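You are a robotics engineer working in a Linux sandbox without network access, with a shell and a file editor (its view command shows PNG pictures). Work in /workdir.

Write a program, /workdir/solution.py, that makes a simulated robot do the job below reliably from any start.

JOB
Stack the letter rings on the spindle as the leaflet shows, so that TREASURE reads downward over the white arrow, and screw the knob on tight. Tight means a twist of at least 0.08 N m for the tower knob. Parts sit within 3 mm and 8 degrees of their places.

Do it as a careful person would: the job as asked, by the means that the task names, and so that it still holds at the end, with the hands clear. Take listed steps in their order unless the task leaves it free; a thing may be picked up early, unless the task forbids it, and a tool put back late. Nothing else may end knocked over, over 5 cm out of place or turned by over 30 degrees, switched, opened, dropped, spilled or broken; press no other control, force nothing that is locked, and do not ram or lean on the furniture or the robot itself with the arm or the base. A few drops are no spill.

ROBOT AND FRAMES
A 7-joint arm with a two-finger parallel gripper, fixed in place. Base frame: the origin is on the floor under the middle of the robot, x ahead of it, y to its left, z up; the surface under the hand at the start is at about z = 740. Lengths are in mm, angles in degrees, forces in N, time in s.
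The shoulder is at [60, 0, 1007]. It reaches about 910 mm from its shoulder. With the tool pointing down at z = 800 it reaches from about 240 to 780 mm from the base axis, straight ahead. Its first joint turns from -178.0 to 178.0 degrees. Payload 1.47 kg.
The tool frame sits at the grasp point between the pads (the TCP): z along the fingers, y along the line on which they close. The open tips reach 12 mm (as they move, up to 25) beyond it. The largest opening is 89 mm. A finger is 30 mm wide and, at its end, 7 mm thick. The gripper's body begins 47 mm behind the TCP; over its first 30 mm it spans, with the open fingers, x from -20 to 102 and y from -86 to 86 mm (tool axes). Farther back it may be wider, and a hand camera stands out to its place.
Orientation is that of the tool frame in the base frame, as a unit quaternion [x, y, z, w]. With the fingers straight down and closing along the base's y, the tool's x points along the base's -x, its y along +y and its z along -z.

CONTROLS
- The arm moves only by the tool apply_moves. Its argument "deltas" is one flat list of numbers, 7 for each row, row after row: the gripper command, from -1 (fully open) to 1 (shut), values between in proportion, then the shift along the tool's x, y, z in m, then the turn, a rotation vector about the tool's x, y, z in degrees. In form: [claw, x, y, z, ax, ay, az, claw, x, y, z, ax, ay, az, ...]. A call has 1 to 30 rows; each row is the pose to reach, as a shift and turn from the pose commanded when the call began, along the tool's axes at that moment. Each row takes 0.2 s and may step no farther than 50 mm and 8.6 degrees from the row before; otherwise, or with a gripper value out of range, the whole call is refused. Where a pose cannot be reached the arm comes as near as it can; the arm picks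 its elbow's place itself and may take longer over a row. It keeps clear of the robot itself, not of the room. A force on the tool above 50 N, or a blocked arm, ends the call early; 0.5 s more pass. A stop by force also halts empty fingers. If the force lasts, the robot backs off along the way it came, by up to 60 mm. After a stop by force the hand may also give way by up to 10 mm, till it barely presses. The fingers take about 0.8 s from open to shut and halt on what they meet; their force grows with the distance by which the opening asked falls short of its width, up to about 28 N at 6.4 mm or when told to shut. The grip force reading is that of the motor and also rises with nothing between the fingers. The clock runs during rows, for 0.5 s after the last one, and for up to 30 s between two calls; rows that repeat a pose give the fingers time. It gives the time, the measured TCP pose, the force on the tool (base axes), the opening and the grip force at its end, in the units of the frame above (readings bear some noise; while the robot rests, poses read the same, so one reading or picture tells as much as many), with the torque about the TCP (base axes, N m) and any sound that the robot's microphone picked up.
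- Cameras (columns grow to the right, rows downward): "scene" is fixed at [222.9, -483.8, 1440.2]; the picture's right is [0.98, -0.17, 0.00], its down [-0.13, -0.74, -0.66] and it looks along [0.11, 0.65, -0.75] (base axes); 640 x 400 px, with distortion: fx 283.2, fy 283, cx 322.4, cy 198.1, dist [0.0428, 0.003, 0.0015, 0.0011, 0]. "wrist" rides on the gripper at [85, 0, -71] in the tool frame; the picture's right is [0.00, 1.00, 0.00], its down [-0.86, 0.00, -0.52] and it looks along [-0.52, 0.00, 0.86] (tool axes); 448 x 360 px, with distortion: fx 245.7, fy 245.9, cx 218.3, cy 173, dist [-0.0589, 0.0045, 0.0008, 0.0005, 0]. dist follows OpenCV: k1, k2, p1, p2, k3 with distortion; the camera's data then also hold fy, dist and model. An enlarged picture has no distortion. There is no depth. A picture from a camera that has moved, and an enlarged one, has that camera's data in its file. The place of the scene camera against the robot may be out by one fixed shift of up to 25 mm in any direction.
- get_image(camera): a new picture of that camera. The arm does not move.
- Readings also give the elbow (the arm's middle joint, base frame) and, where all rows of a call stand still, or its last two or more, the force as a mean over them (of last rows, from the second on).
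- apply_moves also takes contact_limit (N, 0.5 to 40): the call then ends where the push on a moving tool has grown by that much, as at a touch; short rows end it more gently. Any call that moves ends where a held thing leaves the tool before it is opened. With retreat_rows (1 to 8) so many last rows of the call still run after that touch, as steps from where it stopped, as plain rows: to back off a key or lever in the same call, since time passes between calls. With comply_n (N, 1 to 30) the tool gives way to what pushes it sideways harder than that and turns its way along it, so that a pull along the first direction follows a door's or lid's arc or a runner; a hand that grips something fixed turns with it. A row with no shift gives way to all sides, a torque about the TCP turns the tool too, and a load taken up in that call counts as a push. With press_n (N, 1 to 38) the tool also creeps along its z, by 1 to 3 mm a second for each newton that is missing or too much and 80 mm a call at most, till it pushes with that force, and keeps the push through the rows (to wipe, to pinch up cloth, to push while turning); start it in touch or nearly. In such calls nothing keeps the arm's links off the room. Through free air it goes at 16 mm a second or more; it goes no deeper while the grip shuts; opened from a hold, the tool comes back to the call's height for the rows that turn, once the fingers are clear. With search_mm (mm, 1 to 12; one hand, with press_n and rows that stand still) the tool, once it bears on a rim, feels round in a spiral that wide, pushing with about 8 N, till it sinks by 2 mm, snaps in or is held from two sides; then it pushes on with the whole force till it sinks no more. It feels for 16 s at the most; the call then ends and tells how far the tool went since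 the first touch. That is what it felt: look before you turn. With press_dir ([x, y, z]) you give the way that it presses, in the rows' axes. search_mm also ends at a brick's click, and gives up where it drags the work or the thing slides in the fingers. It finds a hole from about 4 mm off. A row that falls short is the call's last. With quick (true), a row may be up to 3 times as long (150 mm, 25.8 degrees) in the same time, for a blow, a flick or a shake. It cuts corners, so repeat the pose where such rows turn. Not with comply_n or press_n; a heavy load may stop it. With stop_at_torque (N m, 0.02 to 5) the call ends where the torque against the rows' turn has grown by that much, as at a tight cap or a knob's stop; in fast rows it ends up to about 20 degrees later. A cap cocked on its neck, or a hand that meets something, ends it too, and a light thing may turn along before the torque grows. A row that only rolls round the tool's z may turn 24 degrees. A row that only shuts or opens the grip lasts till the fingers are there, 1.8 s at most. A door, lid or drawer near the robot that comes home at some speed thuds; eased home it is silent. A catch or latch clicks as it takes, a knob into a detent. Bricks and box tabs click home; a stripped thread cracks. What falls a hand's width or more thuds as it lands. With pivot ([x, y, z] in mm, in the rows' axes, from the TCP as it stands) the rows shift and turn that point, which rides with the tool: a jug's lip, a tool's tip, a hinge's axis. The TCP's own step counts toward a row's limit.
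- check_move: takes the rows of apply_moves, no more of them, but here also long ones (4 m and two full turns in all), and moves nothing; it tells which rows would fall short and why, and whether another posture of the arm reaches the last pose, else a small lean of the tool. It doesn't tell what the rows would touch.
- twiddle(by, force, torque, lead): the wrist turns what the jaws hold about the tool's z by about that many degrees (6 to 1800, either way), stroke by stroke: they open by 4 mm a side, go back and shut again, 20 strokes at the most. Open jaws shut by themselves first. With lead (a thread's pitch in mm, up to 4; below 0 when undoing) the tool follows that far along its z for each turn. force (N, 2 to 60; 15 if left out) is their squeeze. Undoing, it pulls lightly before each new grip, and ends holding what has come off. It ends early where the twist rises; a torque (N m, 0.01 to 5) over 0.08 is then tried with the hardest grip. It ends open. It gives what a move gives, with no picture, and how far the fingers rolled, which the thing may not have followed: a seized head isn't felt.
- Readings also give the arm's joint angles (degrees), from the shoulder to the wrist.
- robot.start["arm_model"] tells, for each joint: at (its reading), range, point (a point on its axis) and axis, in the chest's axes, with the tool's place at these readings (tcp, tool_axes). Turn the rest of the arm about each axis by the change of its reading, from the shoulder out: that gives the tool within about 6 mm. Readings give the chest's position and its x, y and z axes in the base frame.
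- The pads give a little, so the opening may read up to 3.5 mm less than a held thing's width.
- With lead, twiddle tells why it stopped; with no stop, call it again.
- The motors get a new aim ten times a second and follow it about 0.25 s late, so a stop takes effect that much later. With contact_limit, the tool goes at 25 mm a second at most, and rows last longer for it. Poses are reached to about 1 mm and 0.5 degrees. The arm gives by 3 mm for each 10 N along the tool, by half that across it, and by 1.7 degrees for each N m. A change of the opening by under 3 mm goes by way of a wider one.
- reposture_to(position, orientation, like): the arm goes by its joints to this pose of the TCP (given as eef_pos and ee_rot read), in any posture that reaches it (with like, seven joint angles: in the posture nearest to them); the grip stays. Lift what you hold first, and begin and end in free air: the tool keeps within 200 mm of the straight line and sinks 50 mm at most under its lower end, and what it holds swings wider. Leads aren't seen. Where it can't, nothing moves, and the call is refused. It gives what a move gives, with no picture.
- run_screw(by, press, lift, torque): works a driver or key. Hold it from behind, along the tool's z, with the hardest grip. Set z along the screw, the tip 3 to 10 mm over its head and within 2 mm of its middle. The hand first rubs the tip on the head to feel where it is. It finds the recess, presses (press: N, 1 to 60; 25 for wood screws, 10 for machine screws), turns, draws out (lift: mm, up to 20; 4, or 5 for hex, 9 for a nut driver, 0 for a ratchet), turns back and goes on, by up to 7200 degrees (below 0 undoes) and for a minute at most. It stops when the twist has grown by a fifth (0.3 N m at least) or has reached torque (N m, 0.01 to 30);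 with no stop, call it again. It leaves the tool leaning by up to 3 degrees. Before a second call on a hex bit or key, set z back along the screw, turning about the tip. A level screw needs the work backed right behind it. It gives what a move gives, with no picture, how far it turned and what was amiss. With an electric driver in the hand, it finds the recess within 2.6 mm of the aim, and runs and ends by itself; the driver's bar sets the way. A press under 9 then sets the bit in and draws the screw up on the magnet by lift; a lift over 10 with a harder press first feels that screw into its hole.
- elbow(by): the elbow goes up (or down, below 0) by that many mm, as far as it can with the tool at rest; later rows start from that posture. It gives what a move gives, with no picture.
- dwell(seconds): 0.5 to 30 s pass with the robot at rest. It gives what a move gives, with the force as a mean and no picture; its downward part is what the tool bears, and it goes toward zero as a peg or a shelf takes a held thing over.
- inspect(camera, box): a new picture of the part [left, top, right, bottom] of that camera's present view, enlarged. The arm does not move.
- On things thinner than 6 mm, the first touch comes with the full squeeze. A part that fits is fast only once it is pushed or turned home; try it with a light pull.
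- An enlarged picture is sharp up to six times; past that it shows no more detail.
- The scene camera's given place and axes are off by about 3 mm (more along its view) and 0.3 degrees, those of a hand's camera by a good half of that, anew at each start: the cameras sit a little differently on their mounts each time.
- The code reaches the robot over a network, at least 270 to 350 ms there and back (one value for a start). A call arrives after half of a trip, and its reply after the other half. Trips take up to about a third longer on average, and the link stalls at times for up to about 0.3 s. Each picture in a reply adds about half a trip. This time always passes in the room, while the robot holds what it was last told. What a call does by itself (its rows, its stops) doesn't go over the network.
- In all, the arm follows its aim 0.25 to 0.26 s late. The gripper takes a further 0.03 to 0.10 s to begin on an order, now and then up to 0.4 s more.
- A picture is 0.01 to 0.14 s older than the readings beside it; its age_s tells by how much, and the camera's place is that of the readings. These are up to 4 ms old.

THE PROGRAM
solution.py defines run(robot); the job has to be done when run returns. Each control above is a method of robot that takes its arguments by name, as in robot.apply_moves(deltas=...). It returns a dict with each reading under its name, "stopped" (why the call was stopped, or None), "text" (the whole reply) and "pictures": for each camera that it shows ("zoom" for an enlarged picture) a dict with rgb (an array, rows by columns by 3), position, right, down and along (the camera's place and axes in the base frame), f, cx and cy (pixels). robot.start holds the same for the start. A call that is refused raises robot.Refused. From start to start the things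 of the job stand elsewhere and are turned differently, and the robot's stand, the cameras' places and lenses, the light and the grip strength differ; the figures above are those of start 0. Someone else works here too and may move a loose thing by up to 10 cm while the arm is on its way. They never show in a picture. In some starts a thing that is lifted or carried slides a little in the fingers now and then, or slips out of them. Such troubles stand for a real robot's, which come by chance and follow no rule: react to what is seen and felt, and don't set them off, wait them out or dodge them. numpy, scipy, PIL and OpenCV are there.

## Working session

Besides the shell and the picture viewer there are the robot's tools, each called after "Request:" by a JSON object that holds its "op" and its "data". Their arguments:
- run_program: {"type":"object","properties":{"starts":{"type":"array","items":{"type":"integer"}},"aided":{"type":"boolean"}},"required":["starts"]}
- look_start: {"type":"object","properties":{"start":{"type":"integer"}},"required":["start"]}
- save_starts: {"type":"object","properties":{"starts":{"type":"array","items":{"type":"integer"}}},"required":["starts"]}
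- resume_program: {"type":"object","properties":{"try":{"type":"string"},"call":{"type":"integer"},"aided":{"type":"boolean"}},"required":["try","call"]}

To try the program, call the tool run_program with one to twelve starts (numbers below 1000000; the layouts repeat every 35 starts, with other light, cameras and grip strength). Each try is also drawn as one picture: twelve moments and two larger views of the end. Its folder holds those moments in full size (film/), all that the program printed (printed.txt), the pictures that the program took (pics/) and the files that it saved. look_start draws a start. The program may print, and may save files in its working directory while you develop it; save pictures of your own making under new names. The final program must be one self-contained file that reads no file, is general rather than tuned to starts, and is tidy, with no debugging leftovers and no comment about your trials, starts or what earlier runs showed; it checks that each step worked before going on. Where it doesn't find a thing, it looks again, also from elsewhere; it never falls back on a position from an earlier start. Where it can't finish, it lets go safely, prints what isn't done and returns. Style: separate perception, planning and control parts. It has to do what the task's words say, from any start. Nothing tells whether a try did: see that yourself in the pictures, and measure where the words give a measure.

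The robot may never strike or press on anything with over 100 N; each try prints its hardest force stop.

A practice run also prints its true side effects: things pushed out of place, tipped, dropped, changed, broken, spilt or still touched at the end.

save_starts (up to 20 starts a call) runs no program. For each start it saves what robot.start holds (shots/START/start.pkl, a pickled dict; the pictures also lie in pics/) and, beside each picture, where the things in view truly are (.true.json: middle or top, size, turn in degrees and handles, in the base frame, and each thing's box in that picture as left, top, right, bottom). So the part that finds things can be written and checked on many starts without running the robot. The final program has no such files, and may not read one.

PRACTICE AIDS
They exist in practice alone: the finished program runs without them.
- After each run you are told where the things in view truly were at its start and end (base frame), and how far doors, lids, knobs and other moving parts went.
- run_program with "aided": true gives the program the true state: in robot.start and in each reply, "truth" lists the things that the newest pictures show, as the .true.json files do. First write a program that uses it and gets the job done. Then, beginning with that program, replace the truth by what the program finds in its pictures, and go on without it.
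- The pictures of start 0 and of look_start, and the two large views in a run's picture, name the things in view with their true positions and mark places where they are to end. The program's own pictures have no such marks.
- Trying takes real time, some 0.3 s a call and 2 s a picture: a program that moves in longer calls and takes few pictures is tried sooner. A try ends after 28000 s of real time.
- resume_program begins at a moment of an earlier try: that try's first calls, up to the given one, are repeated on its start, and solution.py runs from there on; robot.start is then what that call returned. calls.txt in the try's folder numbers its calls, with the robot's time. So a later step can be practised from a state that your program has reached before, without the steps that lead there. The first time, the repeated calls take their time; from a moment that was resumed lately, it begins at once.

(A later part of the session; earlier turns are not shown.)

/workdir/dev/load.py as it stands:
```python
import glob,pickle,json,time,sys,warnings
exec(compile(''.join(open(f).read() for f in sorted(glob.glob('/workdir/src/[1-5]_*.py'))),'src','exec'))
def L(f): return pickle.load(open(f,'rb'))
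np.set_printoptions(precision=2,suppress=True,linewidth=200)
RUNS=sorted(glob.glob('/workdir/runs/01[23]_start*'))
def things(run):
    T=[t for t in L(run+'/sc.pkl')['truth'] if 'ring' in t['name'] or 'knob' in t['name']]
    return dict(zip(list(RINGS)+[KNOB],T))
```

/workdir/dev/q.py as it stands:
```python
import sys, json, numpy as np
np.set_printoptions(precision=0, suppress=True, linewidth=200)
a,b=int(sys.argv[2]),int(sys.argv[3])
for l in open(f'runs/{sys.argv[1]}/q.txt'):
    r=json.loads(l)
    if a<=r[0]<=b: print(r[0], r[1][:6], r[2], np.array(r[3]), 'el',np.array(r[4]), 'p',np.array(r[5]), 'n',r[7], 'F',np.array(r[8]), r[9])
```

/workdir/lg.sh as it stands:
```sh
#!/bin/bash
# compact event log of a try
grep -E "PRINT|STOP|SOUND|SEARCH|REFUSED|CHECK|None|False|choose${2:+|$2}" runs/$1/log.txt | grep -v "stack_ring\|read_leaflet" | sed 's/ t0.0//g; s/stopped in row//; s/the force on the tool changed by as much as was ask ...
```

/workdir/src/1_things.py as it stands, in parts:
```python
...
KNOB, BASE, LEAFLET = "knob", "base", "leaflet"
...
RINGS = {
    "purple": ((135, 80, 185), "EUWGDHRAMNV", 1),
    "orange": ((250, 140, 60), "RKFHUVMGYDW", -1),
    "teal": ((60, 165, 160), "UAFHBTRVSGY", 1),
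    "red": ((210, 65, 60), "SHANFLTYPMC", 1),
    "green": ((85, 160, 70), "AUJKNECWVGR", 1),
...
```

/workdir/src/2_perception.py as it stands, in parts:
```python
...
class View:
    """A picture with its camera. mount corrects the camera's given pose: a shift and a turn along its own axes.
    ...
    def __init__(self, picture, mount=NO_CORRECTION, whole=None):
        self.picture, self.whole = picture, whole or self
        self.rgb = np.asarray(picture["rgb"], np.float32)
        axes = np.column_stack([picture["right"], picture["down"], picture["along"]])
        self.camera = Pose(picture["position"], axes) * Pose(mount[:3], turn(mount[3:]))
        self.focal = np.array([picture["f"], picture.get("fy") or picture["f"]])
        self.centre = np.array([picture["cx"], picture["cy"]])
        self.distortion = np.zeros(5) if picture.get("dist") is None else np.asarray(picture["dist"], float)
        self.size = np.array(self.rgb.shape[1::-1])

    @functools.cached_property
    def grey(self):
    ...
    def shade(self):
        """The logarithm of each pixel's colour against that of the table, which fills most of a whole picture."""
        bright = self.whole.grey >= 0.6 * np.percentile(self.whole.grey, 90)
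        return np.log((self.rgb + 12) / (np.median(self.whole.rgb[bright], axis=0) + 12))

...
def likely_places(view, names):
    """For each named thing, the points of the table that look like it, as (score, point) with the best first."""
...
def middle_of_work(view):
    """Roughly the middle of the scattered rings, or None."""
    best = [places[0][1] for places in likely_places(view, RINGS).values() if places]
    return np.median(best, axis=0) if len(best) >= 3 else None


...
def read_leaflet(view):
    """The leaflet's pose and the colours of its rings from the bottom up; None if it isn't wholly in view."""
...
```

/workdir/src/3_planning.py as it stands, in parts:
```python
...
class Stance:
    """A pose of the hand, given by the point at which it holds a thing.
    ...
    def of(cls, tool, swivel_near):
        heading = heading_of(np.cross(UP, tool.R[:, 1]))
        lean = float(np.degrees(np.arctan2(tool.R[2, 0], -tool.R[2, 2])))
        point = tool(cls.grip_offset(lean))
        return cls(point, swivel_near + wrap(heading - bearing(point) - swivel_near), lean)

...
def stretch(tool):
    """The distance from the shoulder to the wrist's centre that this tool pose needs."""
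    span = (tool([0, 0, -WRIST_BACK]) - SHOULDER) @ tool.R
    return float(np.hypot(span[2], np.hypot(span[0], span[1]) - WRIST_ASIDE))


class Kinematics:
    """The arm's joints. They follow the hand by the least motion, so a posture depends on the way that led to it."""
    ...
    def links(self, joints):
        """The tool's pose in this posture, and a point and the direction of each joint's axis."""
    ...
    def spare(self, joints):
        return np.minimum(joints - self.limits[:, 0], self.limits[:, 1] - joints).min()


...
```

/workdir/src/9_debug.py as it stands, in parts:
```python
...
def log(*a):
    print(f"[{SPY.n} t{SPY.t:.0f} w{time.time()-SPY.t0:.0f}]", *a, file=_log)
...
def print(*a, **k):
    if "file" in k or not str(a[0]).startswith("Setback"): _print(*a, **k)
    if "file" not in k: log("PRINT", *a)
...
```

Request:
{"op": "run_program", "data": {"starts": [0,1,2,3,4,6,7,8,9,11,13,15], "aided": true}}

```text
start 0: the program ran to its end; ended at 1030 s after 428 calls; force stops 0; side effects: none; picture: runs/021_start0/film.png
truly, at the start (base frame, mm): letter ring middle [626.0, 64.0, 746.0], turned 75.0 degrees; letter ring middle [591.0, 364.0, 746.0], turned -49.0 degrees; letter ring middle [364.0, 112.0, 746.0], turned 136.0 degrees; letter ring middle [436.0, 221.0, 746.0], turned -20.0 degrees; letter ring middle [710.0, 332.0, 746.0], turned 87.0 degrees; letter ring middle [445.0, 4.0, 746.0], turned 26.0 degrees; letter ring middle [466.0, 98.0, 746.0], turned -133.0 degrees; letter ring middle [477.0, 471.0, 746.0], turned -86.0 degrees; tower knob middle [603.0, -115.0, 749.0], turned 5.0 degrees; code tower base middle [595.0, 200.0, 811.0], turned -90.0 degrees
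truly, at the end (base frame, mm): letter ring middle [595.0, 201.0, 772.0], turned -90.0 degrees; letter ring middle [595.0, 201.0, 785.0], turned -90.0 degrees; letter ring middle [595.0, 200.0, 798.0], turned -90.0 degrees; letter ring middle [596.0, 200.0, 811.0], turned -90.0 degrees; letter ring middle [596.0, 200.0, 824.0], turned -90.0 degrees; letter ring middle [596.0, 200.0, 837.0], turned -90.0 degrees; letter ring middle [596.0, 200.0, 850.0], turned -90.0 degrees; letter ring middle [595.0, 200.0, 863.0], turned -90.0 degrees; tower knob middle [595.0, 200.0, 881.0], turned 158.0 degrees; code tower base middle [595.0, 200.0, 811.0], turned -90.0 degrees
Done: TREASURE stands over the arrow and the knob is tight.

start 1: the simulator could not run this start; take another

start 2: the program did not end by itself; ended at 69 s after 33 calls; force stops 0; side effects: none; picture: runs/021_start2/film.png
truly, at the start (base frame, mm): letter ring middle [723.0, -152.0, 746.0], turned 119.0 degrees; letter ring middle [559.0, 22.0, 746.0], turned -92.0 degrees; letter ring middle [498.0, -90.0, 746.0], turned 172.0 degrees; letter ring middle [695.0, -341.0, 746.0], turned -151.0 degrees; letter ring middle [697.0, 119.0, 746.0], turned 163.0 degrees; letter ring middle [384.0, -212.0, 746.0], turned -154.0 degrees; letter ring middle [615.0, -403.0, 746.0], turned 5.0 degrees; letter ring middle [706.0, -60.0, 746.0], turned -29.0 degrees; tower knob middle [689.0, -271.0, 749.0], turned 148.0 degrees; code tower base middle [595.0, -200.0, 811.0], turned -90.0 degrees
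truly, at the end (base frame, mm): letter ring middle [723.0, -152.0, 746.0], turned 119.0 degrees; letter ring middle [559.0, 22.0, 746.0], turned -92.0 degrees; letter ring middle [498.0, -90.0, 746.0], turned 172.0 degrees; letter ring middle [695.0, -341.0, 746.0], turned -151.0 degrees; letter ring middle [697.0, 119.0, 746.0], turned 163.0 degrees; letter ring middle [384.0, -212.0, 746.0], turned -154.0 degrees; letter ring middle [615.0, -403.0, 746.0], turned 5.0 degrees; letter ring middle [706.0, -60.0, 746.0], turned -29.0 degrees; tower knob middle [689.0, -271.0, 749.0], turned 148.0 degrees; code tower base middle [595.0, -200.0, 811.0], turned -90.0 degrees; leaflet middle [873.0, -259.0, 873.0], turned -91.0 degrees

start 3: the program ran to its end; ended at 1105 s after 441 calls; force stops 0; side effects: none; picture: runs/021_start3/film.png
truly, at the start (base frame, mm): letter ring middle [563.0, -15.0, 746.0], turned 120.0 degrees; letter ring middle [522.0, 377.0, 746.0], turned -112.0 degrees; letter ring middle [454.0, 41.0, 746.0], turned -44.0 degrees; letter ring middle [601.0, 293.0, 746.0], turned 128.0 degrees; letter ring middle [650.0, 379.0, 746.0], turned -44.0 degrees; letter ring middle [656.0, -227.0, 746.0], turned -72.0 degrees; letter ring middle [545.0, -138.0, 746.0], turned 93.0 degrees; letter ring middle [435.0, 125.0, 746.0], turned -158.0 degrees; tower knob middle [718.0, -106.0, 749.0], turned -1.0 degrees; code tower base middle [595.0, 100.0, 811.0], turned -90.0 degrees
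truly, at the end (base frame, mm): letter ring middle [595.0, 99.0, 772.0], turned -91.0 degrees; letter ring middle [595.0, 99.0, 785.0], turned -91.0 degrees; letter ring middle [595.0, 99.0, 798.0], turned -91.0 degrees; letter ring middle [595.0, 99.0, 811.0], turned -91.0 degrees; letter ring middle [595.0, 99.0, 824.0], turned -91.0 degrees; letter ring middle [595.0, 99.0, 837.0], turned -91.0 degrees; letter ring middle [595.0, 99.0, 850.0], turned -91.0 degrees; letter ring middle [595.0, 99.0, 863.0], turned -91.0 degrees; tower knob middle [595.0, 100.0, 881.0], turned 165.0 degrees; code tower base middle [595.0, 100.0, 811.0], turned -91.0 degrees; leaflet middle [848.0, 173.0, 873.0], turned -88.0 degrees
Done: TREASURE stands over the arrow and the knob is tight.

start 4: the simulator could not run this start; take another

start 6: the simulator could not run this start; take another

start 7: the simulator could not run this start; take another

start 8: the program ran to its end; ended at 1042 s after 461 calls; force stops 0; side effects: none; picture: runs/021_start8/film.png
truly, at the start (base frame, mm): letter ring middle [745.0, 28.0, 746.0], turned 66.0 degrees; letter ring middle [446.0, 76.0, 746.0], turned 168.0 degrees; letter ring middle [436.0, -201.0, 746.0], turned -18.0 degrees; letter ring middle [611.0, 87.0, 746.0], turned 5.0 degrees; letter ring middle [569.0, 179.0, 746.0], turned -176.0 degrees; letter ring middle [603.0, -231.0, 746.0], turned -35.0 degrees; letter ring middle [591.0, -371.0, 746.0], turned -145.0 degrees; letter ring middle [705.0, 109.0, 746.0], turned 22.0 degrees; tower knob middle [536.0, -31.0, 749.0], turned -111.0 degrees; type block middle [530.0, -499.0, 756.0], turned -86.0 degrees; type block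 middle [530.0, -552.0, 756.0], turned -86.0 degrees; type block middle [586.0, -499.0, 756.0], turned -90.0 degrees
truly, at the end (base frame, mm): letter ring middle [646.0, -51.0, 772.0], turned -89.0 degrees; letter ring middle [646.0, -51.0, 785.0], turned -89.0 degrees; letter ring middle [646.0, -51.0, 798.0], turned -89.0 degrees; letter ring middle [646.0, -51.0, 811.0], turned -89.0 degrees; letter ring middle [646.0, -51.0, 824.0], turned -89.0 degrees; letter ring middle [646.0, -51.0, 837.0], turned -89.0 degrees; letter ring middle [646.0, -51.0, 850.0], turned -89.0 degrees; letter ring middle [646.0, -51.0, 863.0], turned -89.0 degrees; tower knob middle [646.0, -51.0, 881.0], turned -3.0 degrees; code tower base middle [646.0, -51.0, 811.0], turned -89.0 degrees
Done: TREASURE stands over the arrow and the knob is tight.

start 9: the simulator could not run this start; take another

start 11: the program ran to its end; ended at 1282 s after 545 calls; force stops 0; side effects: none; picture: runs/021_start11/film.png
truly, at the start (base frame, mm): letter ring middle [719.0, -23.0, 746.0], turned 60.0 degrees; letter ring middle [367.0, -49.0, 746.0], turned 66.0 degrees; letter ring middle [488.0, -362.0, 746.0], turned -170.0 degrees; letter ring middle [598.0, 58.0, 746.0], turned 124.0 degrees; letter ring middle [668.0, -355.0, 746.0], turned 23.0 degrees; letter ring middle [425.0, -204.0, 746.0], turned 113.0 degrees; letter ring middle [526.0, -454.0, 746.0], turned 104.0 degrees; letter ring middle [466.0, -41.0, 746.0], turned 49.0 degrees; tower knob middle [744.0, -225.0, 749.0], turned -89.0 degrees; code tower base middle [595.0, -200.0, 811.0], turned -90.0 degrees
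truly, at the end (base frame, mm): letter ring middle [594.0, -200.0, 772.0], turned -91.0 degrees; letter ring middle [594.0, -200.0, 785.0], turned -91.0 degrees; letter ring middle [594.0, -200.0, 798.0], turned -91.0 degrees; letter ring middle [594.0, -200.0, 811.0], turned -91.0 degrees; letter ring middle [594.0, -200.0, 824.0], turned -91.0 degrees; letter ring middle [594.0, -200.0, 837.0], turned -91.0 degrees; letter ring middle [594.0, -200.0, 850.0], turned -90.0 degrees; letter ring middle [594.0, -200.0, 863.0], turned -90.0 degrees; tower knob middle [594.0, -200.0, 881.0], turned 44.0 degrees; code tower base middle [594.0, -200.0, 811.0], turned -91.0 degrees
Done: TREASURE stands over the arrow and the knob is tight.

start 13: the simulator could not run this start; take another

start 15: the program ran to its end; ended at 996 s after 421 calls; force stops 0; side effects: none; picture: runs/021_start15/film.png
truly, at the start (base frame, mm): letter ring middle [393.0, 460.0, 746.0], turned 175.0 degrees; letter ring middle [272.0, 811.0, 746.0], turned -111.0 degrees; letter ring middle [433.0, 348.0, 746.0], turned 91.0 degrees; letter ring middle [244.0, 709.0, 746.0], turned -173.0 degrees; letter ring middle [142.0, 552.0, 746.0], turned -101.0 degrees; letter ring middle [279.0, 529.0, 746.0], turned -174.0 degrees; letter ring middle [528.0, 407.0, 746.0], turned -97.0 degrees; letter ring middle [103.0, 663.0, 746.0], turned 68.0 degrees; tower knob middle [444.0, 511.0, 749.0], turned 99.0 degrees
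truly, at the end (base frame, mm): letter ring middle [351.0, 633.0, 772.0], turned -46.0 degrees; letter ring middle [351.0, 633.0, 785.0], turned -46.0 degrees; letter ring middle [351.0, 633.0, 798.0], turned -48.0 degrees; letter ring middle [351.0, 633.0, 811.0], turned -46.0 degrees; letter ring middle [351.0, 633.0, 824.0], turned -46.0 degrees; letter ring middle [351.0, 633.0, 837.0], turned -46.0 degrees; letter ring middle [351.0, 633.0, 850.0], turned -46.0 degrees; letter ring middle [351.0, 633.0, 863.0], turned -46.0 degrees; tower knob middle [351.0, 633.0, 881.0], turned -117.0 degrees; code tower base middle [351.0, 633.0, 811.0], turned -46.0 degrees
Done: TREASURE stands over the arrow and the knob is tight.
```

```bash
cd /workdir; tail -3 runs/021_start2/log.txt | cut -c1-200; cat runs/021_start2/printed.txt | tail -5; tail -3 runs/021_start2/calls.txt; for s in 1 4 6 7 9 13; do echo "== $s"; ls runs/021_start$s | tr '\n' ' '; tail -1 runs/021_start$s/log.txt 2>/dev/null| cut -c1-150; done; free -g; nproc
```

```text
[29 t55 w146] read_ring orange -> P[560.9  21.9 746.5] h177.4 t0.0 TRUE [559.0, 22.0, 746.0] h178 t0
[32 t59 w150] read_ring orange -> P[560.6  23.4 746.5] h177.4 t0.0 TRUE [559.0, 22.0, 746.0] h178 t0
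[32 t59 w159] calibrate_mount orange -> ([-0.74  0.33 -3.94 -0.1  -0.03  0.07], P[559.6  21.8 746.1] h177.3 t0.0) 
31 59.5 s get_image
32 60.0 s inspect
33 68.8 s apply_moves
== 1
log.txt pics printed.txt q.txt solution.py [36 t129 w1098] read_base -> (P[644.4 -49.3 765. ] h-179.9 t0.0, True) [([645.0, -50.0, 811.0], -180.0)]
== 4
log.txt pics printed.txt q.txt solution.py [33 t126 w699] read_ring purple -> P[558.3 100.1 746.5] h-22.5 t0.0 TRUE [558.0, 101.0, 746.0] h-22 t0
== 6
log.txt pics printed.txt q.txt solution.py [31 t57 w284] read_ring blue -> P[524.3 106.2 746.5] h59.9 t0.0 TRUE [525.0, 105.0, 746.0] h60 t0
== 7
log.txt pics printed.txt q.txt solution.py [32 t125 w695] read_ring yellow -> P[436.8 279.9 746.5] h-45.3 t0.0 TRUE [435.0, 280.0, 746.0] h-45 t0
== 9
log.txt pics printed.txt q.txt solution.py [31 t91 w698] calibrate_mount yellow -> ([-0.27  0.82  0.43 -0.03  0.17 -0.06], P[490.7  85.7 746. ] h120.2 t0.0) 
== 13
log.txt pics printed.txt q.txt solution.py [39 t82 w309] POSTURE reposture_to [27.8, -5.9, 1.4, 105.1, 0.1, 80.5, -0.2] chest axes: [[1.0, 0.0, 0.0], [0.0, 1.0, 0.0], [0.0, 0.0, 1.
               total        used        free      shared  buff/cache   available
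Mem:               3           0           3           0           0           3
Swap:              0           0           0
2
```

```bash
cd /workdir && for s in 0 3 8 11 15; do echo "== $s"; W=200 ./lg.sh 021_start$s "torque_after|END" | grep -v "choose\|resists\|SEARCH\|: F\|read_ring.*None\|read_base.*False" ; done
```

```text
== 0
[353 t848] STOP 5: it sank and bears again, or is held from two sides; [594.4, 200.3, 906.8] [-1.5, -0.8, 0.1] [0.05, 0.0, -0.02] 30.0
[354 t854] roll 280.000 -> (280.000, None) 
[372 t896] roll 280.000 -> (280.000, None) 
[374 t902] roll -280.000 -> (-280.000, None) 
[376 t908] roll 280.000 -> (280.000, None) 
[378 t915] roll -280.000 -> (-280.000, None) 
[380 t921] roll 280.000 -> (280.000, None) 
[382 t927] roll -280.000 -> (-280.000, None) 
[384 t933] roll 280.000 -> (280.000, None) 
[386 t939] roll -280.000 -> (-280.000, None) 
[388 t945] roll 280.000 -> (280.000, None) 
[390 t951] roll -280.000 -> (-280.000, None) 
[392 t960] roll 280.000 -> (280.000, None) 
[394 t967] roll -280.000 -> (-280.000, None) 
[396 t975] STOP 21: the torque grew by the amount asked; the commanded [595.1, 200.5, 899.6] [-0.5, 0.8, -0.6] [-0.04, 0.03, -0.09] 29.6
[397 t977] roll 5 -> (5.000, None) 
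[403 t985] torque_after 5 0.130 screwed 2146 [('letter ring', 863.0, -90.0), ('tower knob', 881.0, 167.0), ('code tower b', 811.0, -90.0), ('leaflet', 873.0, -89.0)]
[405 t990] roll 3 -> (3.000, None) 
[411 t998] torque_after 3 0.108 screwed 2146 [('letter ring', 863.0, -90.0), ('tower knob', 881.0, 164.0), ('code tower b', 811.0, -90.0), ('leaflet', 873.0, -89.0)]
[412 t1000] roll 3 -> (3.000, None) 
[418 t1009] torque_after 3 0.112 screwed 2146 [('letter ring', 863.0, -90.0), ('tower knob', 881.0, 161.0), ('code tower b', 811.0, -90.0), ('leaflet', 873.0, -89.0)]
[419 t1012] roll 3 -> (3.000, None) 
[425 t1021] torque_after 3 0.172 screwed 2146 [('letter ring', 863.0, -90.0), ('tower knob', 881.0, 158.0), ('code tower b', 811.0, -90.0), ('leaflet', 873.0, -89.0)]
[426 t1024] PRINT Done: TREASURE stands over the arrow and the knob is tight.
[428 t1030] END
== 3
[82 t274] !! stack the orange ring: the orange is not where it was
[351 t889] roll 280.000 -> (280.000, None) 
[372 t937] roll 280.000 -> (280.000, None) 
[374 t943] roll -280.000 -> (-280.000, None) 
[376 t949] roll 280.000 -> (280.000, None) 
[378 t955] roll -280.000 -> (-280.000, None) 
[380 t961] roll 280.000 -> (280.000, None) 
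[382 t967] roll -280.000 -> (-280.000, None) 
[384 t974] roll 280.000 -> (280.000, None) 
[386 t981] roll -280.000 -> (-280.000, None) 
[388 t987] roll 280.000 -> (280.000, None) 
[390 t993] roll -280.000 -> (-280.000, None) 
[392 t1002] roll 280.000 -> (280.000, None) 
[394 t1008] roll -280.000 -> (-280.000, None) 
[396 t1016] STOP 21: the torque grew by the amount asked; the commanded [594.7, 99.2, 899.8] [1.6, 1.4, -0.2] [0.0, -0.02, -0.08] 29.8
[397 t1018] roll 5 -> (5.000, None) 
[403 t1026] torque_after 5 0.002 screwed 2146 [('letter ring', 863.0, -91.0), ('tower knob', 881.0, 178.0), ('code tower b', 811.0, -90.0), ('leaflet', 873.0, -88.0)]
[404 t1031] STOP 3: the torque grew by the amount asked; the commanded p [594.8, 99.3, 899.8] [-0.2, 0.0, -0.6] [-0.02, -0.01, -0.11] 29.8
[405 t1033] roll 5 -> (5.000, None) 
[411 t1042] torque_after 5 0.018 screwed 2147 [('letter ring', 863.0, -91.0), ('tower knob', 881.0, 172.0), ('code tower b', 811.0, -90.0), ('leaflet', 873.0, -88.0)]
[412 t1045] STOP 3: the torque grew by the amount asked; the commanded p [595.1, 99.2, 899.5] [-0.4, -0.8, -0.1] [0.03, 0.01, -0.11] 29.8
[413 t1047] roll 5 -> (5.000, None) 
[419 t1056] torque_after 5 0.028 screwed 2148 [('letter ring', 863.0, -91.0), ('tower knob', 881.0, 167.0), ('code tower b', 811.0, -90.0), ('leaflet', 873.0, -88.0)]
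[420 t1059] STOP 3: the torque grew by the amount asked; the commanded p [595.0, 99.3, 899.5] [-0.9, -0.4, 0.0] [0.02, -0.03, -0.12] 29.0
[421 t1061] roll 5 -> (5.000, None) 
[427 t1070] torque_after 5 0.078 screwed 2148 [('letter ring', 863.0, -91.0), ('tower knob', 881.0, 166.0), ('code tower b', 811.0, -90.0), ('leaflet', 873.0, -88.0)]
[429 t1077] roll -208.339 -> (-208.339, None) 
[432 t1085] roll 3 -> (3.000, None) 
[438 t1094] torque_after 3 0.206 screwed 2148 [('letter ring', 863.0, -91.0), ('tower knob', 881.0, 165.0), ('code tower b', 811.0, -91.0), ('leaflet', 873.0, -88.0)]
[439 t1097] PRINT Done: TREASURE stands over the arrow and the knob is tight.
[441 t1105] END
== 8
[177 t447] !! stack the green ring: the green is not where it was
[346 t803] roll 280.000 -> (280.000, None) 
[370 t854] roll 280.000 -> (280.000, None) 
[372 t860] roll -280.000 -> (-280.000, None) 
[374 t866] roll 280.000 -> (280.000, None) 
[376 t872] roll -280.000 -> (-280.000, None) 
[378 t879] roll 280.000 -> (280.000, None) 
[380 t884] roll -280.000 -> (-280.000, None) 
[382 t890] roll 280.000 -> (280.000, None) 
[384 t896] roll -280.000 -> (-280.000, None) 
[386 t902] roll 280.000 -> (280.000, None) 
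[388 t908] roll -280.000 -> (-280.000, None) 
[390 t917] roll 280.000 -> (280.000, None) 
[392 t923] roll -280.000 -> (-280.000, None) 
[394 t931] STOP 21: the torque grew by the amount asked; the commanded [646.5, -51.2, 899.1] [0.8, 0.1, 1.6] [-0.02, 0.02, -0.1] 29.7
[395 t933] roll 5 -> (5.000, None) 
[401 t941] torque_after 5 0.056 screwed 2146 [('letter ring', 863.0, -89.0), ('tower knob', 881.0, 10.0), ('code tower b', 811.0, -89.0), ('leaflet', 873.0, -91.0)]
[403 t945] roll 3 -> (3.000, None) 
[409 t954] torque_after 3 0.052 screwed 2146 [('letter ring', 863.0, -89.0), ('tower knob', 881.0, 7.0), ('code tower b', 811.0, -89.0), ('leaflet', 873.0, -91.0)]
[410 t956] roll 3 -> (3.000, None) 
[416 t964] torque_after 3 0.038 screwed 2146 [('letter ring', 863.0, -89.0), ('tower knob', 881.0, 5.0), ('code tower b', 811.0, -89.0), ('leaflet', 873.0, -91.0)]
[417 t967] roll 3 -> (3.000, None) 
[423 t977] torque_after 3 0.040 screwed 2146 [('letter ring', 863.0, -89.0), ('tower knob', 881.0, 2.0), ('code tower b', 811.0, -89.0), ('leaflet', 873.0, -91.0)]
[424 t979] roll 3 -> (3.000, None) 
[430 t988] torque_after 3 0.036 screwed 2146 [('letter ring', 863.0, -89.0), ('tower knob', 881.0, 1.0), ('code tower b', 811.0, -89.0), ('leaflet', 873.0, -91.0)]
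[431 t990] roll 3 -> (3.000, None) 
[437 t999] torque_after 3 -0.092 screwed 2146 [('letter ring', 863.0, -89.0), ('tower knob', 881.0, 1.0), ('code tower b', 811.0, -89.0), ('leaflet', 873.0, -91.0)]
[438 t1002] roll 3 -> (3.000, None) 
[444 t1010] torque_after 3 -0.006 screwed 2146 [('letter ring', 863.0, -89.0), ('tower knob', 881.0, -1.0), ('code tower b', 811.0, -89.0), ('leaflet', 873.0, -91.0)]
[445 t1013] roll 3 -> (3.000, None) 
[451 t1021] torque_after 3 0.064 screwed 2146 [('letter ring', 863.0, -89.0), ('tower knob', 881.0, -3.0), ('code tower b', 811.0, -89.0), ('leaflet', 873.0, -91.0)]
[452 t1024] roll 3 -> (3.000, None) 
[458 t1032] torque_after 3 0.176 screwed 2146 [('letter ring', 863.0, -89.0), ('tower knob', 881.0, -3.0), ('code tower b', 811.0, -89.0), ('leaflet', 873.0, -91.0)]
[459 t1036] PRINT Done: TREASURE stands over the arrow and the knob is tight.
[461 t1042] END
== 11
[158 t426] find_shaft -> False 
[221 t564] !! stack the pink ring: the pink is not where it was
[325 t795] STOP 15: the held thing left the tool; the commanded pose is [537.6, -100.5, 837.3] [0.0, -0.4, 2.6] [0.01, 0.08, -0.01] 0.0
[325 t795] !! stack the blue ring: 15: the held thing left the tool; the commanded pose is now the measured one
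[325 t795] holds -> False 
[325 t795] holds -> False 
[336 t818] !! stack the blue ring: the arm fell short of its aim
[368 t886] STOP 5: it sank and bears again, or is held from two sides; [594.2, -200.0, 882.6] [-0.2, 1.6, -0.2] [0.05, 0.02, -0.01] 46.2
[448 t1059] STOP 5: it sank and bears again, or is held from two sides; [593.9, -198.8, 906.2] [-3.2, 0.3, 1.3] [0.05, -0.19, 0.02] 28.8
[449 t1065] roll 280.000 -> (280.000, None) 
[467 t1108] roll 280.000 -> (280.000, None) 
[469 t1115] roll -280.000 -> (-280.000, None) 
[471 t1122] roll 280.000 -> (280.000, None) 
[473 t1129] roll -280.000 -> (-280.000, None) 
[475 t1135] roll 280.000 -> (280.000, None) 
[477 t1141] roll -280.000 -> (-280.000, None) 
[479 t1147] roll 280.000 -> (280.000, None) 
[481 t1153] roll -280.000 -> (-280.000, None) 
[483 t1160] roll 280.000 -> (280.000, None) 
[485 t1166] roll -280.000 -> (-280.000, None) 
[487 t1175] roll 280.000 -> (280.000, None) 
[489 t1181] roll -280.000 -> (-280.000, None) 
[491 t1190] STOP 21: the torque grew by the amount asked; the commanded [594.0, -199.9, 900.2] [0.0, -1.8, 0.7] [0.03, -0.04, -0.08] 29.7
[492 t1192] roll 5 -> (5.000, None) 
[498 t1200] torque_after 5 0.020 screwed 2144 [('letter ring', 863.0, -90.0), ('tower knob', 881.0, 56.0), ('code tower b', 811.0, -91.0), ('leaflet', 873.0, -91.0)]
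[499 t1203] STOP 3: the torque grew by the amount asked; the commanded p [593.9, -199.8, 900.2] [-0.8, -1.4, 1.0] [0.0, -0.04, -0.09] 29.7
[500 t1205] roll 5 -> (5.000, None) 
[506 t1214] torque_after 5 0.068 screwed 2146 [('letter ring', 863.0, -90.0), ('tower knob', 881.0, 50.0), ('code tower b', 811.0, -91.0), ('leaflet', 873.0, -91.0)]
[508 t1219] roll 3 -> (3.000, None) 
[514 t1228] torque_after 3 0.038 screwed 2146 [('letter ring', 863.0, -90.0), ('tower knob', 881.0, 47.0), ('code tower b', 811.0, -91.0), ('leaflet', 873.0, -91.0)]
[515 t1231] roll 3 -> (3.000, None) 
[521 t1239] torque_after 3 0.060 screwed 2146 [('letter ring', 863.0, -90.0), ('tower knob', 881.0, 45.0), ('code tower b', 811.0, -91.0), ('leaflet', 873.0, -91.0)]
[522 t1242] roll 3 -> (3.000, None) 
[528 t1251] torque_after 3 0.056 screwed 2146 [('letter ring', 863.0, -90.0), ('tower knob', 881.0, 44.0), ('code tower b', 811.0, -91.0), ('leaflet', 873.0, -91.0)]
[529 t1254] roll 3 -> (3.000, None) 
[535 t1262] torque_after 3 -0.038 screwed 2146 [('letter ring', 863.0, -90.0), ('tower knob', 881.0, 44.0), ('code tower b', 811.0, -91.0), ('leaflet', 873.0, -91.0)]
[536 t1265] roll 3 -> (3.000, None) 
[542 t1273] torque_after 3 0.182 screwed 2146 [('letter ring', 863.0, -90.0), ('tower knob', 881.0, 44.0), ('code tower b', 811.0, -91.0), ('leaflet', 873.0, -91.0)]
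[543 t1276] PRINT Done: TREASURE stands over the arrow and the knob is tight.
[545 t1282] END
== 15
[330 t786] roll 280.000 -> (280.000, None) 
[354 t838] roll 280.000 -> (280.000, None) 
[356 t844] roll -280.000 -> (-280.000, None) 
[358 t850] roll 280.000 -> (280.000, None) 
[360 t858] roll -280.000 -> (-280.000, None) 
[362 t864] roll 280.000 -> (280.000, None) 
[364 t870] roll -280.000 -> (-280.000, None) 
[366 t876] roll 280.000 -> (280.000, None) 
[368 t882] roll -280.000 -> (-280.000, None) 
[370 t889] roll 280.000 -> (280.000, None) 
[372 t894] roll -280.000 -> (-280.000, None) 
[374 t905] roll 280.000 -> (280.000, None) 
[376 t911] roll -280.000 -> (-280.000, None) 
[378 t918] STOP 22: the torque grew by the amount asked; the commanded [352.0, 633.0, 899.7] [0.7, -0.6, 0.8] [0.03, 0.01, -0.1] 29.9
[379 t920] roll 5 -> (5.000, None) 
[385 t928] torque_after 5 0.032 screwed 2149 [('letter ring', 863.0, -46.0), ('tower knob', 881.0, -105.0), ('code tower b', 811.0, -46.0), ('leaflet', 873.0, -33.0)]
[386 t931] STOP 3: the torque grew by the amount asked; the commanded p [352.1, 632.9, 899.6] [0.6, -0.1, 0.8] [0.03, -0.01, -0.1] 29.9
[387 t933] roll 5 -> (5.000, None) 
[393 t942] torque_after 5 0.054 screwed 2151 [('letter ring', 863.0, -46.0), ('tower knob', 881.0, -111.0), ('code tower b', 811.0, -46.0), ('leaflet', 873.0, -33.0)]
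[395 t948] roll -201.276 -> (-201.276, None) 
[398 t954] roll 3 -> (3.000, None) 
[404 t963] torque_after 3 -0.004 screwed 2151 [('letter ring', 863.0, -46.0), ('tower knob', 881.0, -113.0), ('code tower b', 811.0, -46.0), ('leaflet', 873.0, -33.0)]
[405 t966] roll 3 -> (3.000, None) 
[411 t974] torque_after 3 0.042 screwed 2151 [('letter ring', 863.0, -46.0), ('tower knob', 881.0, -116.0), ('code tower b', 811.0, -46.0), ('leaflet', 873.0, -33.0)]
[412 t977] roll 3 -> (3.000, None) 
[418 t985] torque_after 3 0.190 screwed 2151 [('letter ring', 863.0, -46.0), ('tower knob', 881.0, -117.0), ('code tower b', 811.0, -46.0), ('leaflet', 873.0, -33.0)]
[419 t988] PRINT Done: TREASURE stands over the arrow and the knob is tight.
[421 t996] END
```

```bash
cd /workdir && cat > /tmp/m.py <<'EOF'
import resource
def rss(t): print(t, resource.getrusage(resource.RUSAGE_SELF).ru_maxrss//1024,'MB', round(time.process_time(),1),'s')
exec(open('dev/load.py').read())
rss('imports')
import PIL.Image as I
def pic(f):
    j=json.load(open(f+'.json')); j['rgb']=np.array(I.open(f+'.png'))[...,:3]; return j
v=View(pic('runs/021_start0/pics/000_scene')); middle_of_work(v); rss('scene')
f=sorted(glob.glob('runs/021_start0/pics/*_wrist.json'))[1][:-5]
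v=View(pic(f)); read_leaflet(v); rss('leaflet')
likely_places(v,[BASE,KNOB,*RINGS]); rss('places')
EOF
python /tmp/m.py; cat dev/t_plan.py | head -40; sed -n '/^\[15[0-9] /,/^\[17[0-9] /p' runs/021_start11/log.txt | cut -c1-170 | head -24
```

```text
imports 91 MB 1.3 s
scene 170 MB 4.1 s
leaflet 170 MB 5.4 s
places 179 MB 8.3 s
exec(open('dev/load.py').read())
start=L('shots/0/start.pkl'); kin=Kinematics(start)
def scene_of(run):
    T=things(run); sc=Scene(); pl=Planner(sc,kin)
    sc.loose={n:Pose.level(np.array(t['centre'])+[0,0,.5*(n!=KNOB)],t['yaw']-90) for n,t in T.items()}
    sc.base,_=read_base(View(L(f'{run}/b0.pkl')),Pose([*L(f'{run}/b0.pkl')['state']['eef_pos'][:2],765]),0,30)
    r=read_leaflet(View(L(f'{run}/v1.pkl'))) or read_leaflet(View(L(f'{run}/v0.pkl')))
    if r is None: return None,None
    sc.leaflet,sc.order=r; return sc,pl
def pick(sc,pl,n,moves):
    rest=rest_stance(sc.base.p)
    for k,(g,r) in enumerate(moves):
        w=pl.whole_way(rest,n,g,r)
        if w and pl.joints_allow(rest_posture(rest),w): return k,g,r,sum(abs(s.point[2]-CARRY_Z)<.1 for s in w)
    return None,None,None,0
if __name__=='__main__' and 'NOMAIN' not in globals():
  for run in RUNS:
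    sc,pl=scene_of(run)
    if sc is None: continue
    out=[]; t0=time.time()
    for n in sc.order:
        for k in range(3):
            i,g,r,low=pick(sc,pl,n,pl.ring_moves(n))
            if sc.on_spindle(Pose(r.point)): break
            out.append(f'SHIFT {n} l{g.lean:.0f}'); sc.loose[n]=Pose.level(r.point,sc.loose[n].heading+r.heading-g.heading)
        short=wrap(sc.seat(n).heading-sc.loose[n].heading-r.heading+g.heading)
        out.append(f'#{i} l{g.lean:.0f} {g.swivel:.0f}>{r.swivel:.0f} lo{low}'+(f' SHORT{short:.0f}' if abs(short)>1 else ''))
        sc.vacated.append(sc.loose.pop(n).p); sc.stacked+=1
    i,g,r,low=pick(sc,pl,KNOB,pl.knob_moves())
    print(run[-7:],' | '.join(out),'| knob',i,g.lean,round(g.swivel),r.point[2],low,round(time.time()-t0,1))
[152 t413 w1435] read_ring teal -> P[ 594.2 -199.5  797.5] h179.2 t0.0 TRUE [594.0, -200.0, 798.0] h-180 t0
[156 t419 w1444] read_ring red -> P[ 590.6 -201.6  909.2] h179.5 t2.6 TRUE [591.0, -202.0, 908.0] h-180 t3
[156 t419 w1444] stance_to_seat -> S[ 595.6 -198.9  810.8] s66 l42 
[158 t426 w1451] STOP stopped in row 3: the force on the tool changed by as much as was aske [593.7, -201.0, 911.2] [-0.1, 0.4, 0.4] [0.03, 0.0, -0.02] 46.3
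[158 t426 w1451] find_shaft -> False 
[162 t429 w1461] read_ring red -> P[ 599.1 -195.6  906. ] h-180.0 t0.4 TRUE [599.0, -196.0, 905.0] h-180 t0
[162 t429 w1461] stance_to_seat -> S[ 595.  -198.8  810.9] s66 l43 
[165 t438 w1470] press {} [ 595.  -198.8  879.9] -> [ 594.2 -199.5  877.9] [2.7, 0.2, 3.1]
[166 t440 w1475] press {} [ 594.2 -199.5  877.9] -> [ 594.3 -199.2  873.3] [5.3, -0.7, 0.7]
[167 t442 w1481] press {} [ 594.3 -199.2  873.3] -> [ 594.6 -199.2  870.1] [3.1, -0.5, 0.9]
[167 t442 w1481] find_shaft -> True 
[168 t445 w1490] STOP stopped in row 6: the force on the tool changed by as much as was aske [590.6, -202.8, 859.4] [4.6, -0.5, -1.5] [0.0, -0.13, 0.01] 46.3
[169 t447 w1497] lower_ring S[ 595.  -198.8  810.9] s66 l43 -> True 
[174 t455 w1509] read_base -> (P[ 593.8 -199.4  765. ] h179.9 t0.0, True) [([594.0, -200.0, 811.0], -180.0)]
```

```bash
cd /workdir && awk -F'[[ ]' '$2>=318 && $2<=372' runs/021_start11/log.txt | cut -c1-190; python dev/q.py 021_start11 324 345 | cut -c1-170
```

```text
[321 t782 w1897] read_ring blue -> P[465.4 -40.5 746.5] h-41.6 t0.0 TRUE [466.0, -41.0, 746.0] h-41 t0
[324 t791 w1902] holds -> True 
[324 t791 w1902] take blue -> True 
[325 t795 w1907] STOP stopped in row 15: the held thing left the tool; the commanded pose is [537.6, -100.5, 837.3] [0.0, -0.4, 2.6] [0.01, 0.08, -0.01] 0.0
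[325 t795 w1907] PRINT Setback while trying to stack the blue ring: stopped in row 15: the held thing left the tool; the commanded pose is now the measured one
[325 t795 w1907] holds -> False 
[325 t795 w1907] holds -> False 
[332 t806 w1918] read_base -> (P[ 594.2 -199.5  765. ] h179.9 t0.0, False) [([594.0, -200.0, 811.0], -180.0)]
[333 t806 w1920] read_ring blue -> None 
[333 t806 w1921] read_ring blue -> None 
[333 t806 w1921] read_ring blue -> None 
[334 t806 w1924] read_ring yellow -> P[ 593.6 -199.5  850.6] h180.0 t0.6 TRUE [594.0, -200.0, 850.0] h-180 t0
[336 t818 w1928] PRINT Setback while trying to stack the blue ring: the arm fell short of its aim
[339 t821 w1933] read_base -> (P[ 594.2 -199.3  765. ] h179.9 t0.0, False) [([594.0, -200.0, 811.0], -180.0)]
[340 t821 w1935] read_ring blue -> None 
[340 t821 w1936] read_ring blue -> None 
[340 t821 w1936] read_ring blue -> None 
[341 t821 w1939] read_ring yellow -> P[ 593.7 -199.5  850.9] h180.0 t0.6 TRUE [594.0, -200.0, 850.0] h-180 t0
[344 t830 w1946] read_ring blue -> P[508.8 -76.4 746.5] h-87.9 t0.0 TRUE [509.0, -77.0, 746.0] h-87 t0
[344 t830 w1947] choose -> (S[508.8 -76.4 746.5] s57 l0, S[ 594.2 -199.3  862.5] s-25 l0) 
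[348 t840 w1954] read_ring blue -> P[509.  -76.4 746.5] h-87.9 t0.0 TRUE [509.0, -77.0, 746.0] h-87 t0
[353 t852 w1965] read_ring blue -> P[508.6 -76.5 746.5] h-87.9 t0.0 TRUE [509.0, -77.0, 746.0] h-87 t0
[356 t860 w1971] holds -> True 
[356 t860 w1971] take blue -> True 
[359 t866 w1983] read_ring yellow -> P[ 593.6 -199.3  849.5] h-180.0 t0.0 TRUE [594.0, -200.0, 850.0] h-180 t0
[363 t872 w1991] read_ring blue -> P[ 594.6 -198.2  907.9] h179.6 t0.4 TRUE [595.0, -199.0, 907.0] h-180 t0
[363 t872 w1991] stance_to_seat -> S[ 594.1 -199.7  862.5] s-24 l-0 
[366 t880 w2009] press {} [ 594.1 -199.7  879.5] -> [ 595.  -200.3  877.8] [-2.3, 1.5, 3.9]
[367 t882 w2020] press {} [ 595.  -200.3  877.8] -> [ 594.9 -200.1  877.6] [-3.0, 0.3, 4.6]
[368 t886 w2043] SEARCH [-0.9, 0.3, -13.5]
[368 t886 w2043] STOP stopped in row 5: it sank and bears again, or is held from two sides;  [594.2, -200.0, 882.6] [-0.2, 1.6, -0.2] [0.05, 0.02, -0.01] 46.2
[368 t886 w2043] press {'search_mm': 3} [ 594.9 -200.1  877.6] -> [ 594.2 -199.8  864.1] [-0.2, 1.6, -0.2]
[368 t886 w2043] find_shaft -> True 
[369 t888 w2052] lower_ring S[ 594.1 -199.7  862.5] s-24 l-0 -> True 
324 apply_ 790.7 [ -7.  12.   2. 142.  -1.  27. -68.] el [ 171.  -14. 1285.] p [465. -40. 764.] n 3 F [ 0. -0. -0.] 46.7
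325 apply_ 794.9 [ -4.  13.  -8. 124.   2.  42.  -7.] el [ 178.  -15. 1283.] p [ 538. -100.  837.] n 23 F [ 0. -0.  3.] 0.0
326 apply_ 796.6 [ -5.  14.  -8. 124.   3.  42.  -8.] el [ 180.  -17. 1281.] p [ 534. -100.  832.] n 3 F [ 0. -0.  0.] 64.4
327 dwell 798.8 [ -5.  14.  -8. 124.   3.  42.  -8.] el [ 180.  -17. 1281.] p [ 534. -100.  832.] n 0 F [-0. -1.  1.] 64.4
328 apply_ 801.1 [ -4.   6.  -8. 118.   1.  56.  -7.] el [ 143.  -11. 1294.] p [537. -98. 920.] n 6 F [1. 0. 1.] 64.4
329 apply_ 804.1 [-15.   6.   0. 134.  44.   1. -45.] el [ 140.  -20. 1295.] p [ 588. -198.  923.] n 9 F [ 1. -0. -1.] 64.4
330 dwell 806.3 [-15.   6.   0. 134.  44.   1. -45.] el [ 140.  -20. 1295.] p [ 588. -198.  924.] n 0 F [-0. -0.  0.] 64.4
335 apply_ 815.5 [-15. -20.   3. 146.  17.  15. -20.] el [  14.   16. 1298.] p [ 536. -101. 1014.] n 8 F [ 0.  1. -0.] 88.2
336 dwell 817.9 [-15. -20.   3. 146.  17.  15. -20.] el [  14.   16. 1298.] p [ 536. -100. 1014.] n 0 F [-0.  0. -1.] 88.2
337 apply_ 820.7 [-11.   5.  -4. 134.  48.   1. -48.] el [ 134.  -21. 1294.] p [ 586. -199.  928.] n 8 F [-0.  0. -1.] 88.2
342 apply_ 830.0 [-13. -22.   2. 147.  16.  15. -19.] el [   4.   12. 1298.] p [ 530. -100. 1020.] n 8 F [-0.  0.  0.] 88.2
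345 apply_ 838.0 [ -4.  -1.  -6. 125.   0.  56. -57.] el [ 108.   -9. 1301.] p [506. -77. 926.] n 13 F [-0.  0.  0.] 64.2
```

```bash
cd /workdir && python - <<'EOF'
def sub(p,a,b):
    s=open(p).read(); assert s.count(a)==1,(p,a,s.count(a)); open(p,'w').write(s.replace(a,b))
P='src/2_perception.py'
sub(P,'''        self.picture, self.whole = picture, whole or self
        self.rgb = np.asarray(picture["rgb"], np.float32)
''','''        self.picture, self.whole = picture, whole
''')
sub(P,'''        self.size = np.array(self.rgb.shape[1::-1])

''','''        self.size = np.array(np.shape(picture["rgb"])[1::-1])

    @functools.cached_property
    def rgb(self):
        return np.asarray(self.picture["rgb"], np.float32)

''')
sub(P,'''        bright = self.whole.grey >= 0.6 * np.percentile(self.whole.grey, 90)
        return np.log((self.rgb + 12) / (np.median(self.whole.rgb[bright], axis=0) + 12))''','''        whole = self.whole or self
        bright = whole.grey >= 0.6 * np.percentile(whole.grey, 90)
        return np.log((self.rgb + 12) / (np.median(whole.rgb[bright], axis=0) + 12))''')
EOF
python - <<'EOF'
import pickle,numpy as np
s=pickle.load(open('/workdir/shots/0/start.pkl','rb')); print(s['arm_model']['range'])
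EOF
python dev/q.py 021_start11 334 343 >/dev/null; grep -n '"\|^\[33[4-7]' runs/021_start11/q.txt | sed -n '/^[0-9]*:\[33[56],/p' | cut -c1-200; cat > /tmp/t.py <<'EOF'
exec(open('dev/load.py').read())
kin=Kinematics(L('shots/0/start.pkl'))
for j in ([-15,-20,3,146,17,15,-20],[-13,-22,2,147,16,15,-19],[-7,12,2,142,-1,27,-68]):
    t,p,a=kin.links(np.array(j,float)); print(t.p, stretch(t), kin.spare(np.array(j,float)), Stance.of(t,0))
EOF
python /tmp/t.py
```

```text
[[-175.0, 175.0], [-116.0, 118.0], [-175.0, 175.0], [-3.0, 181.0], [-175.0, 175.0], [-95.0, 178.0], [-175.0, 175.0]]
207:[335, "apply_moves", 815.5, [-14.8, -19.5, 3.4, 146.0, 16.9, 14.9, -19.9], [14.1, 16.5, 1298.0], [535.8, -100.6, 1013.5], [0.94, -0.05, 0.336, 0.019], 8, [0.1, 1.1, -0.2], 88.2]
208:[336, "dwell", 817.9, [-14.8, -19.5, 3.4, 146.0, 16.9, 14.9, -19.9], [14.1, 16.5, 1298.0], [535.7, -100.5, 1013.5], [0.94, -0.05, 0.336, 0.019], 0, [-0.2, 0.1, -0.8], 88.2]
[ 534.52 -105.24 1017.45] 310.6308184233565 35.0 Stance(point=array([ 538.49, -105.69,  995.43]), swivel=5.765567897860507, lean=39.70058380949245)
[ 531.16  -95.42 1025.05] 305.9884790667496 34.0 Stance(point=array([ 535.51,  -95.84, 1003.08]), swivel=5.573606605721892, lean=40.64857518878781)
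[462.47 -34.57 760.94] 332.1939526253928 39.0 Stance(point=array([462.25, -34.36, 742.43]), swivel=68.7274725470015, lean=-0.38589618575091944)
```

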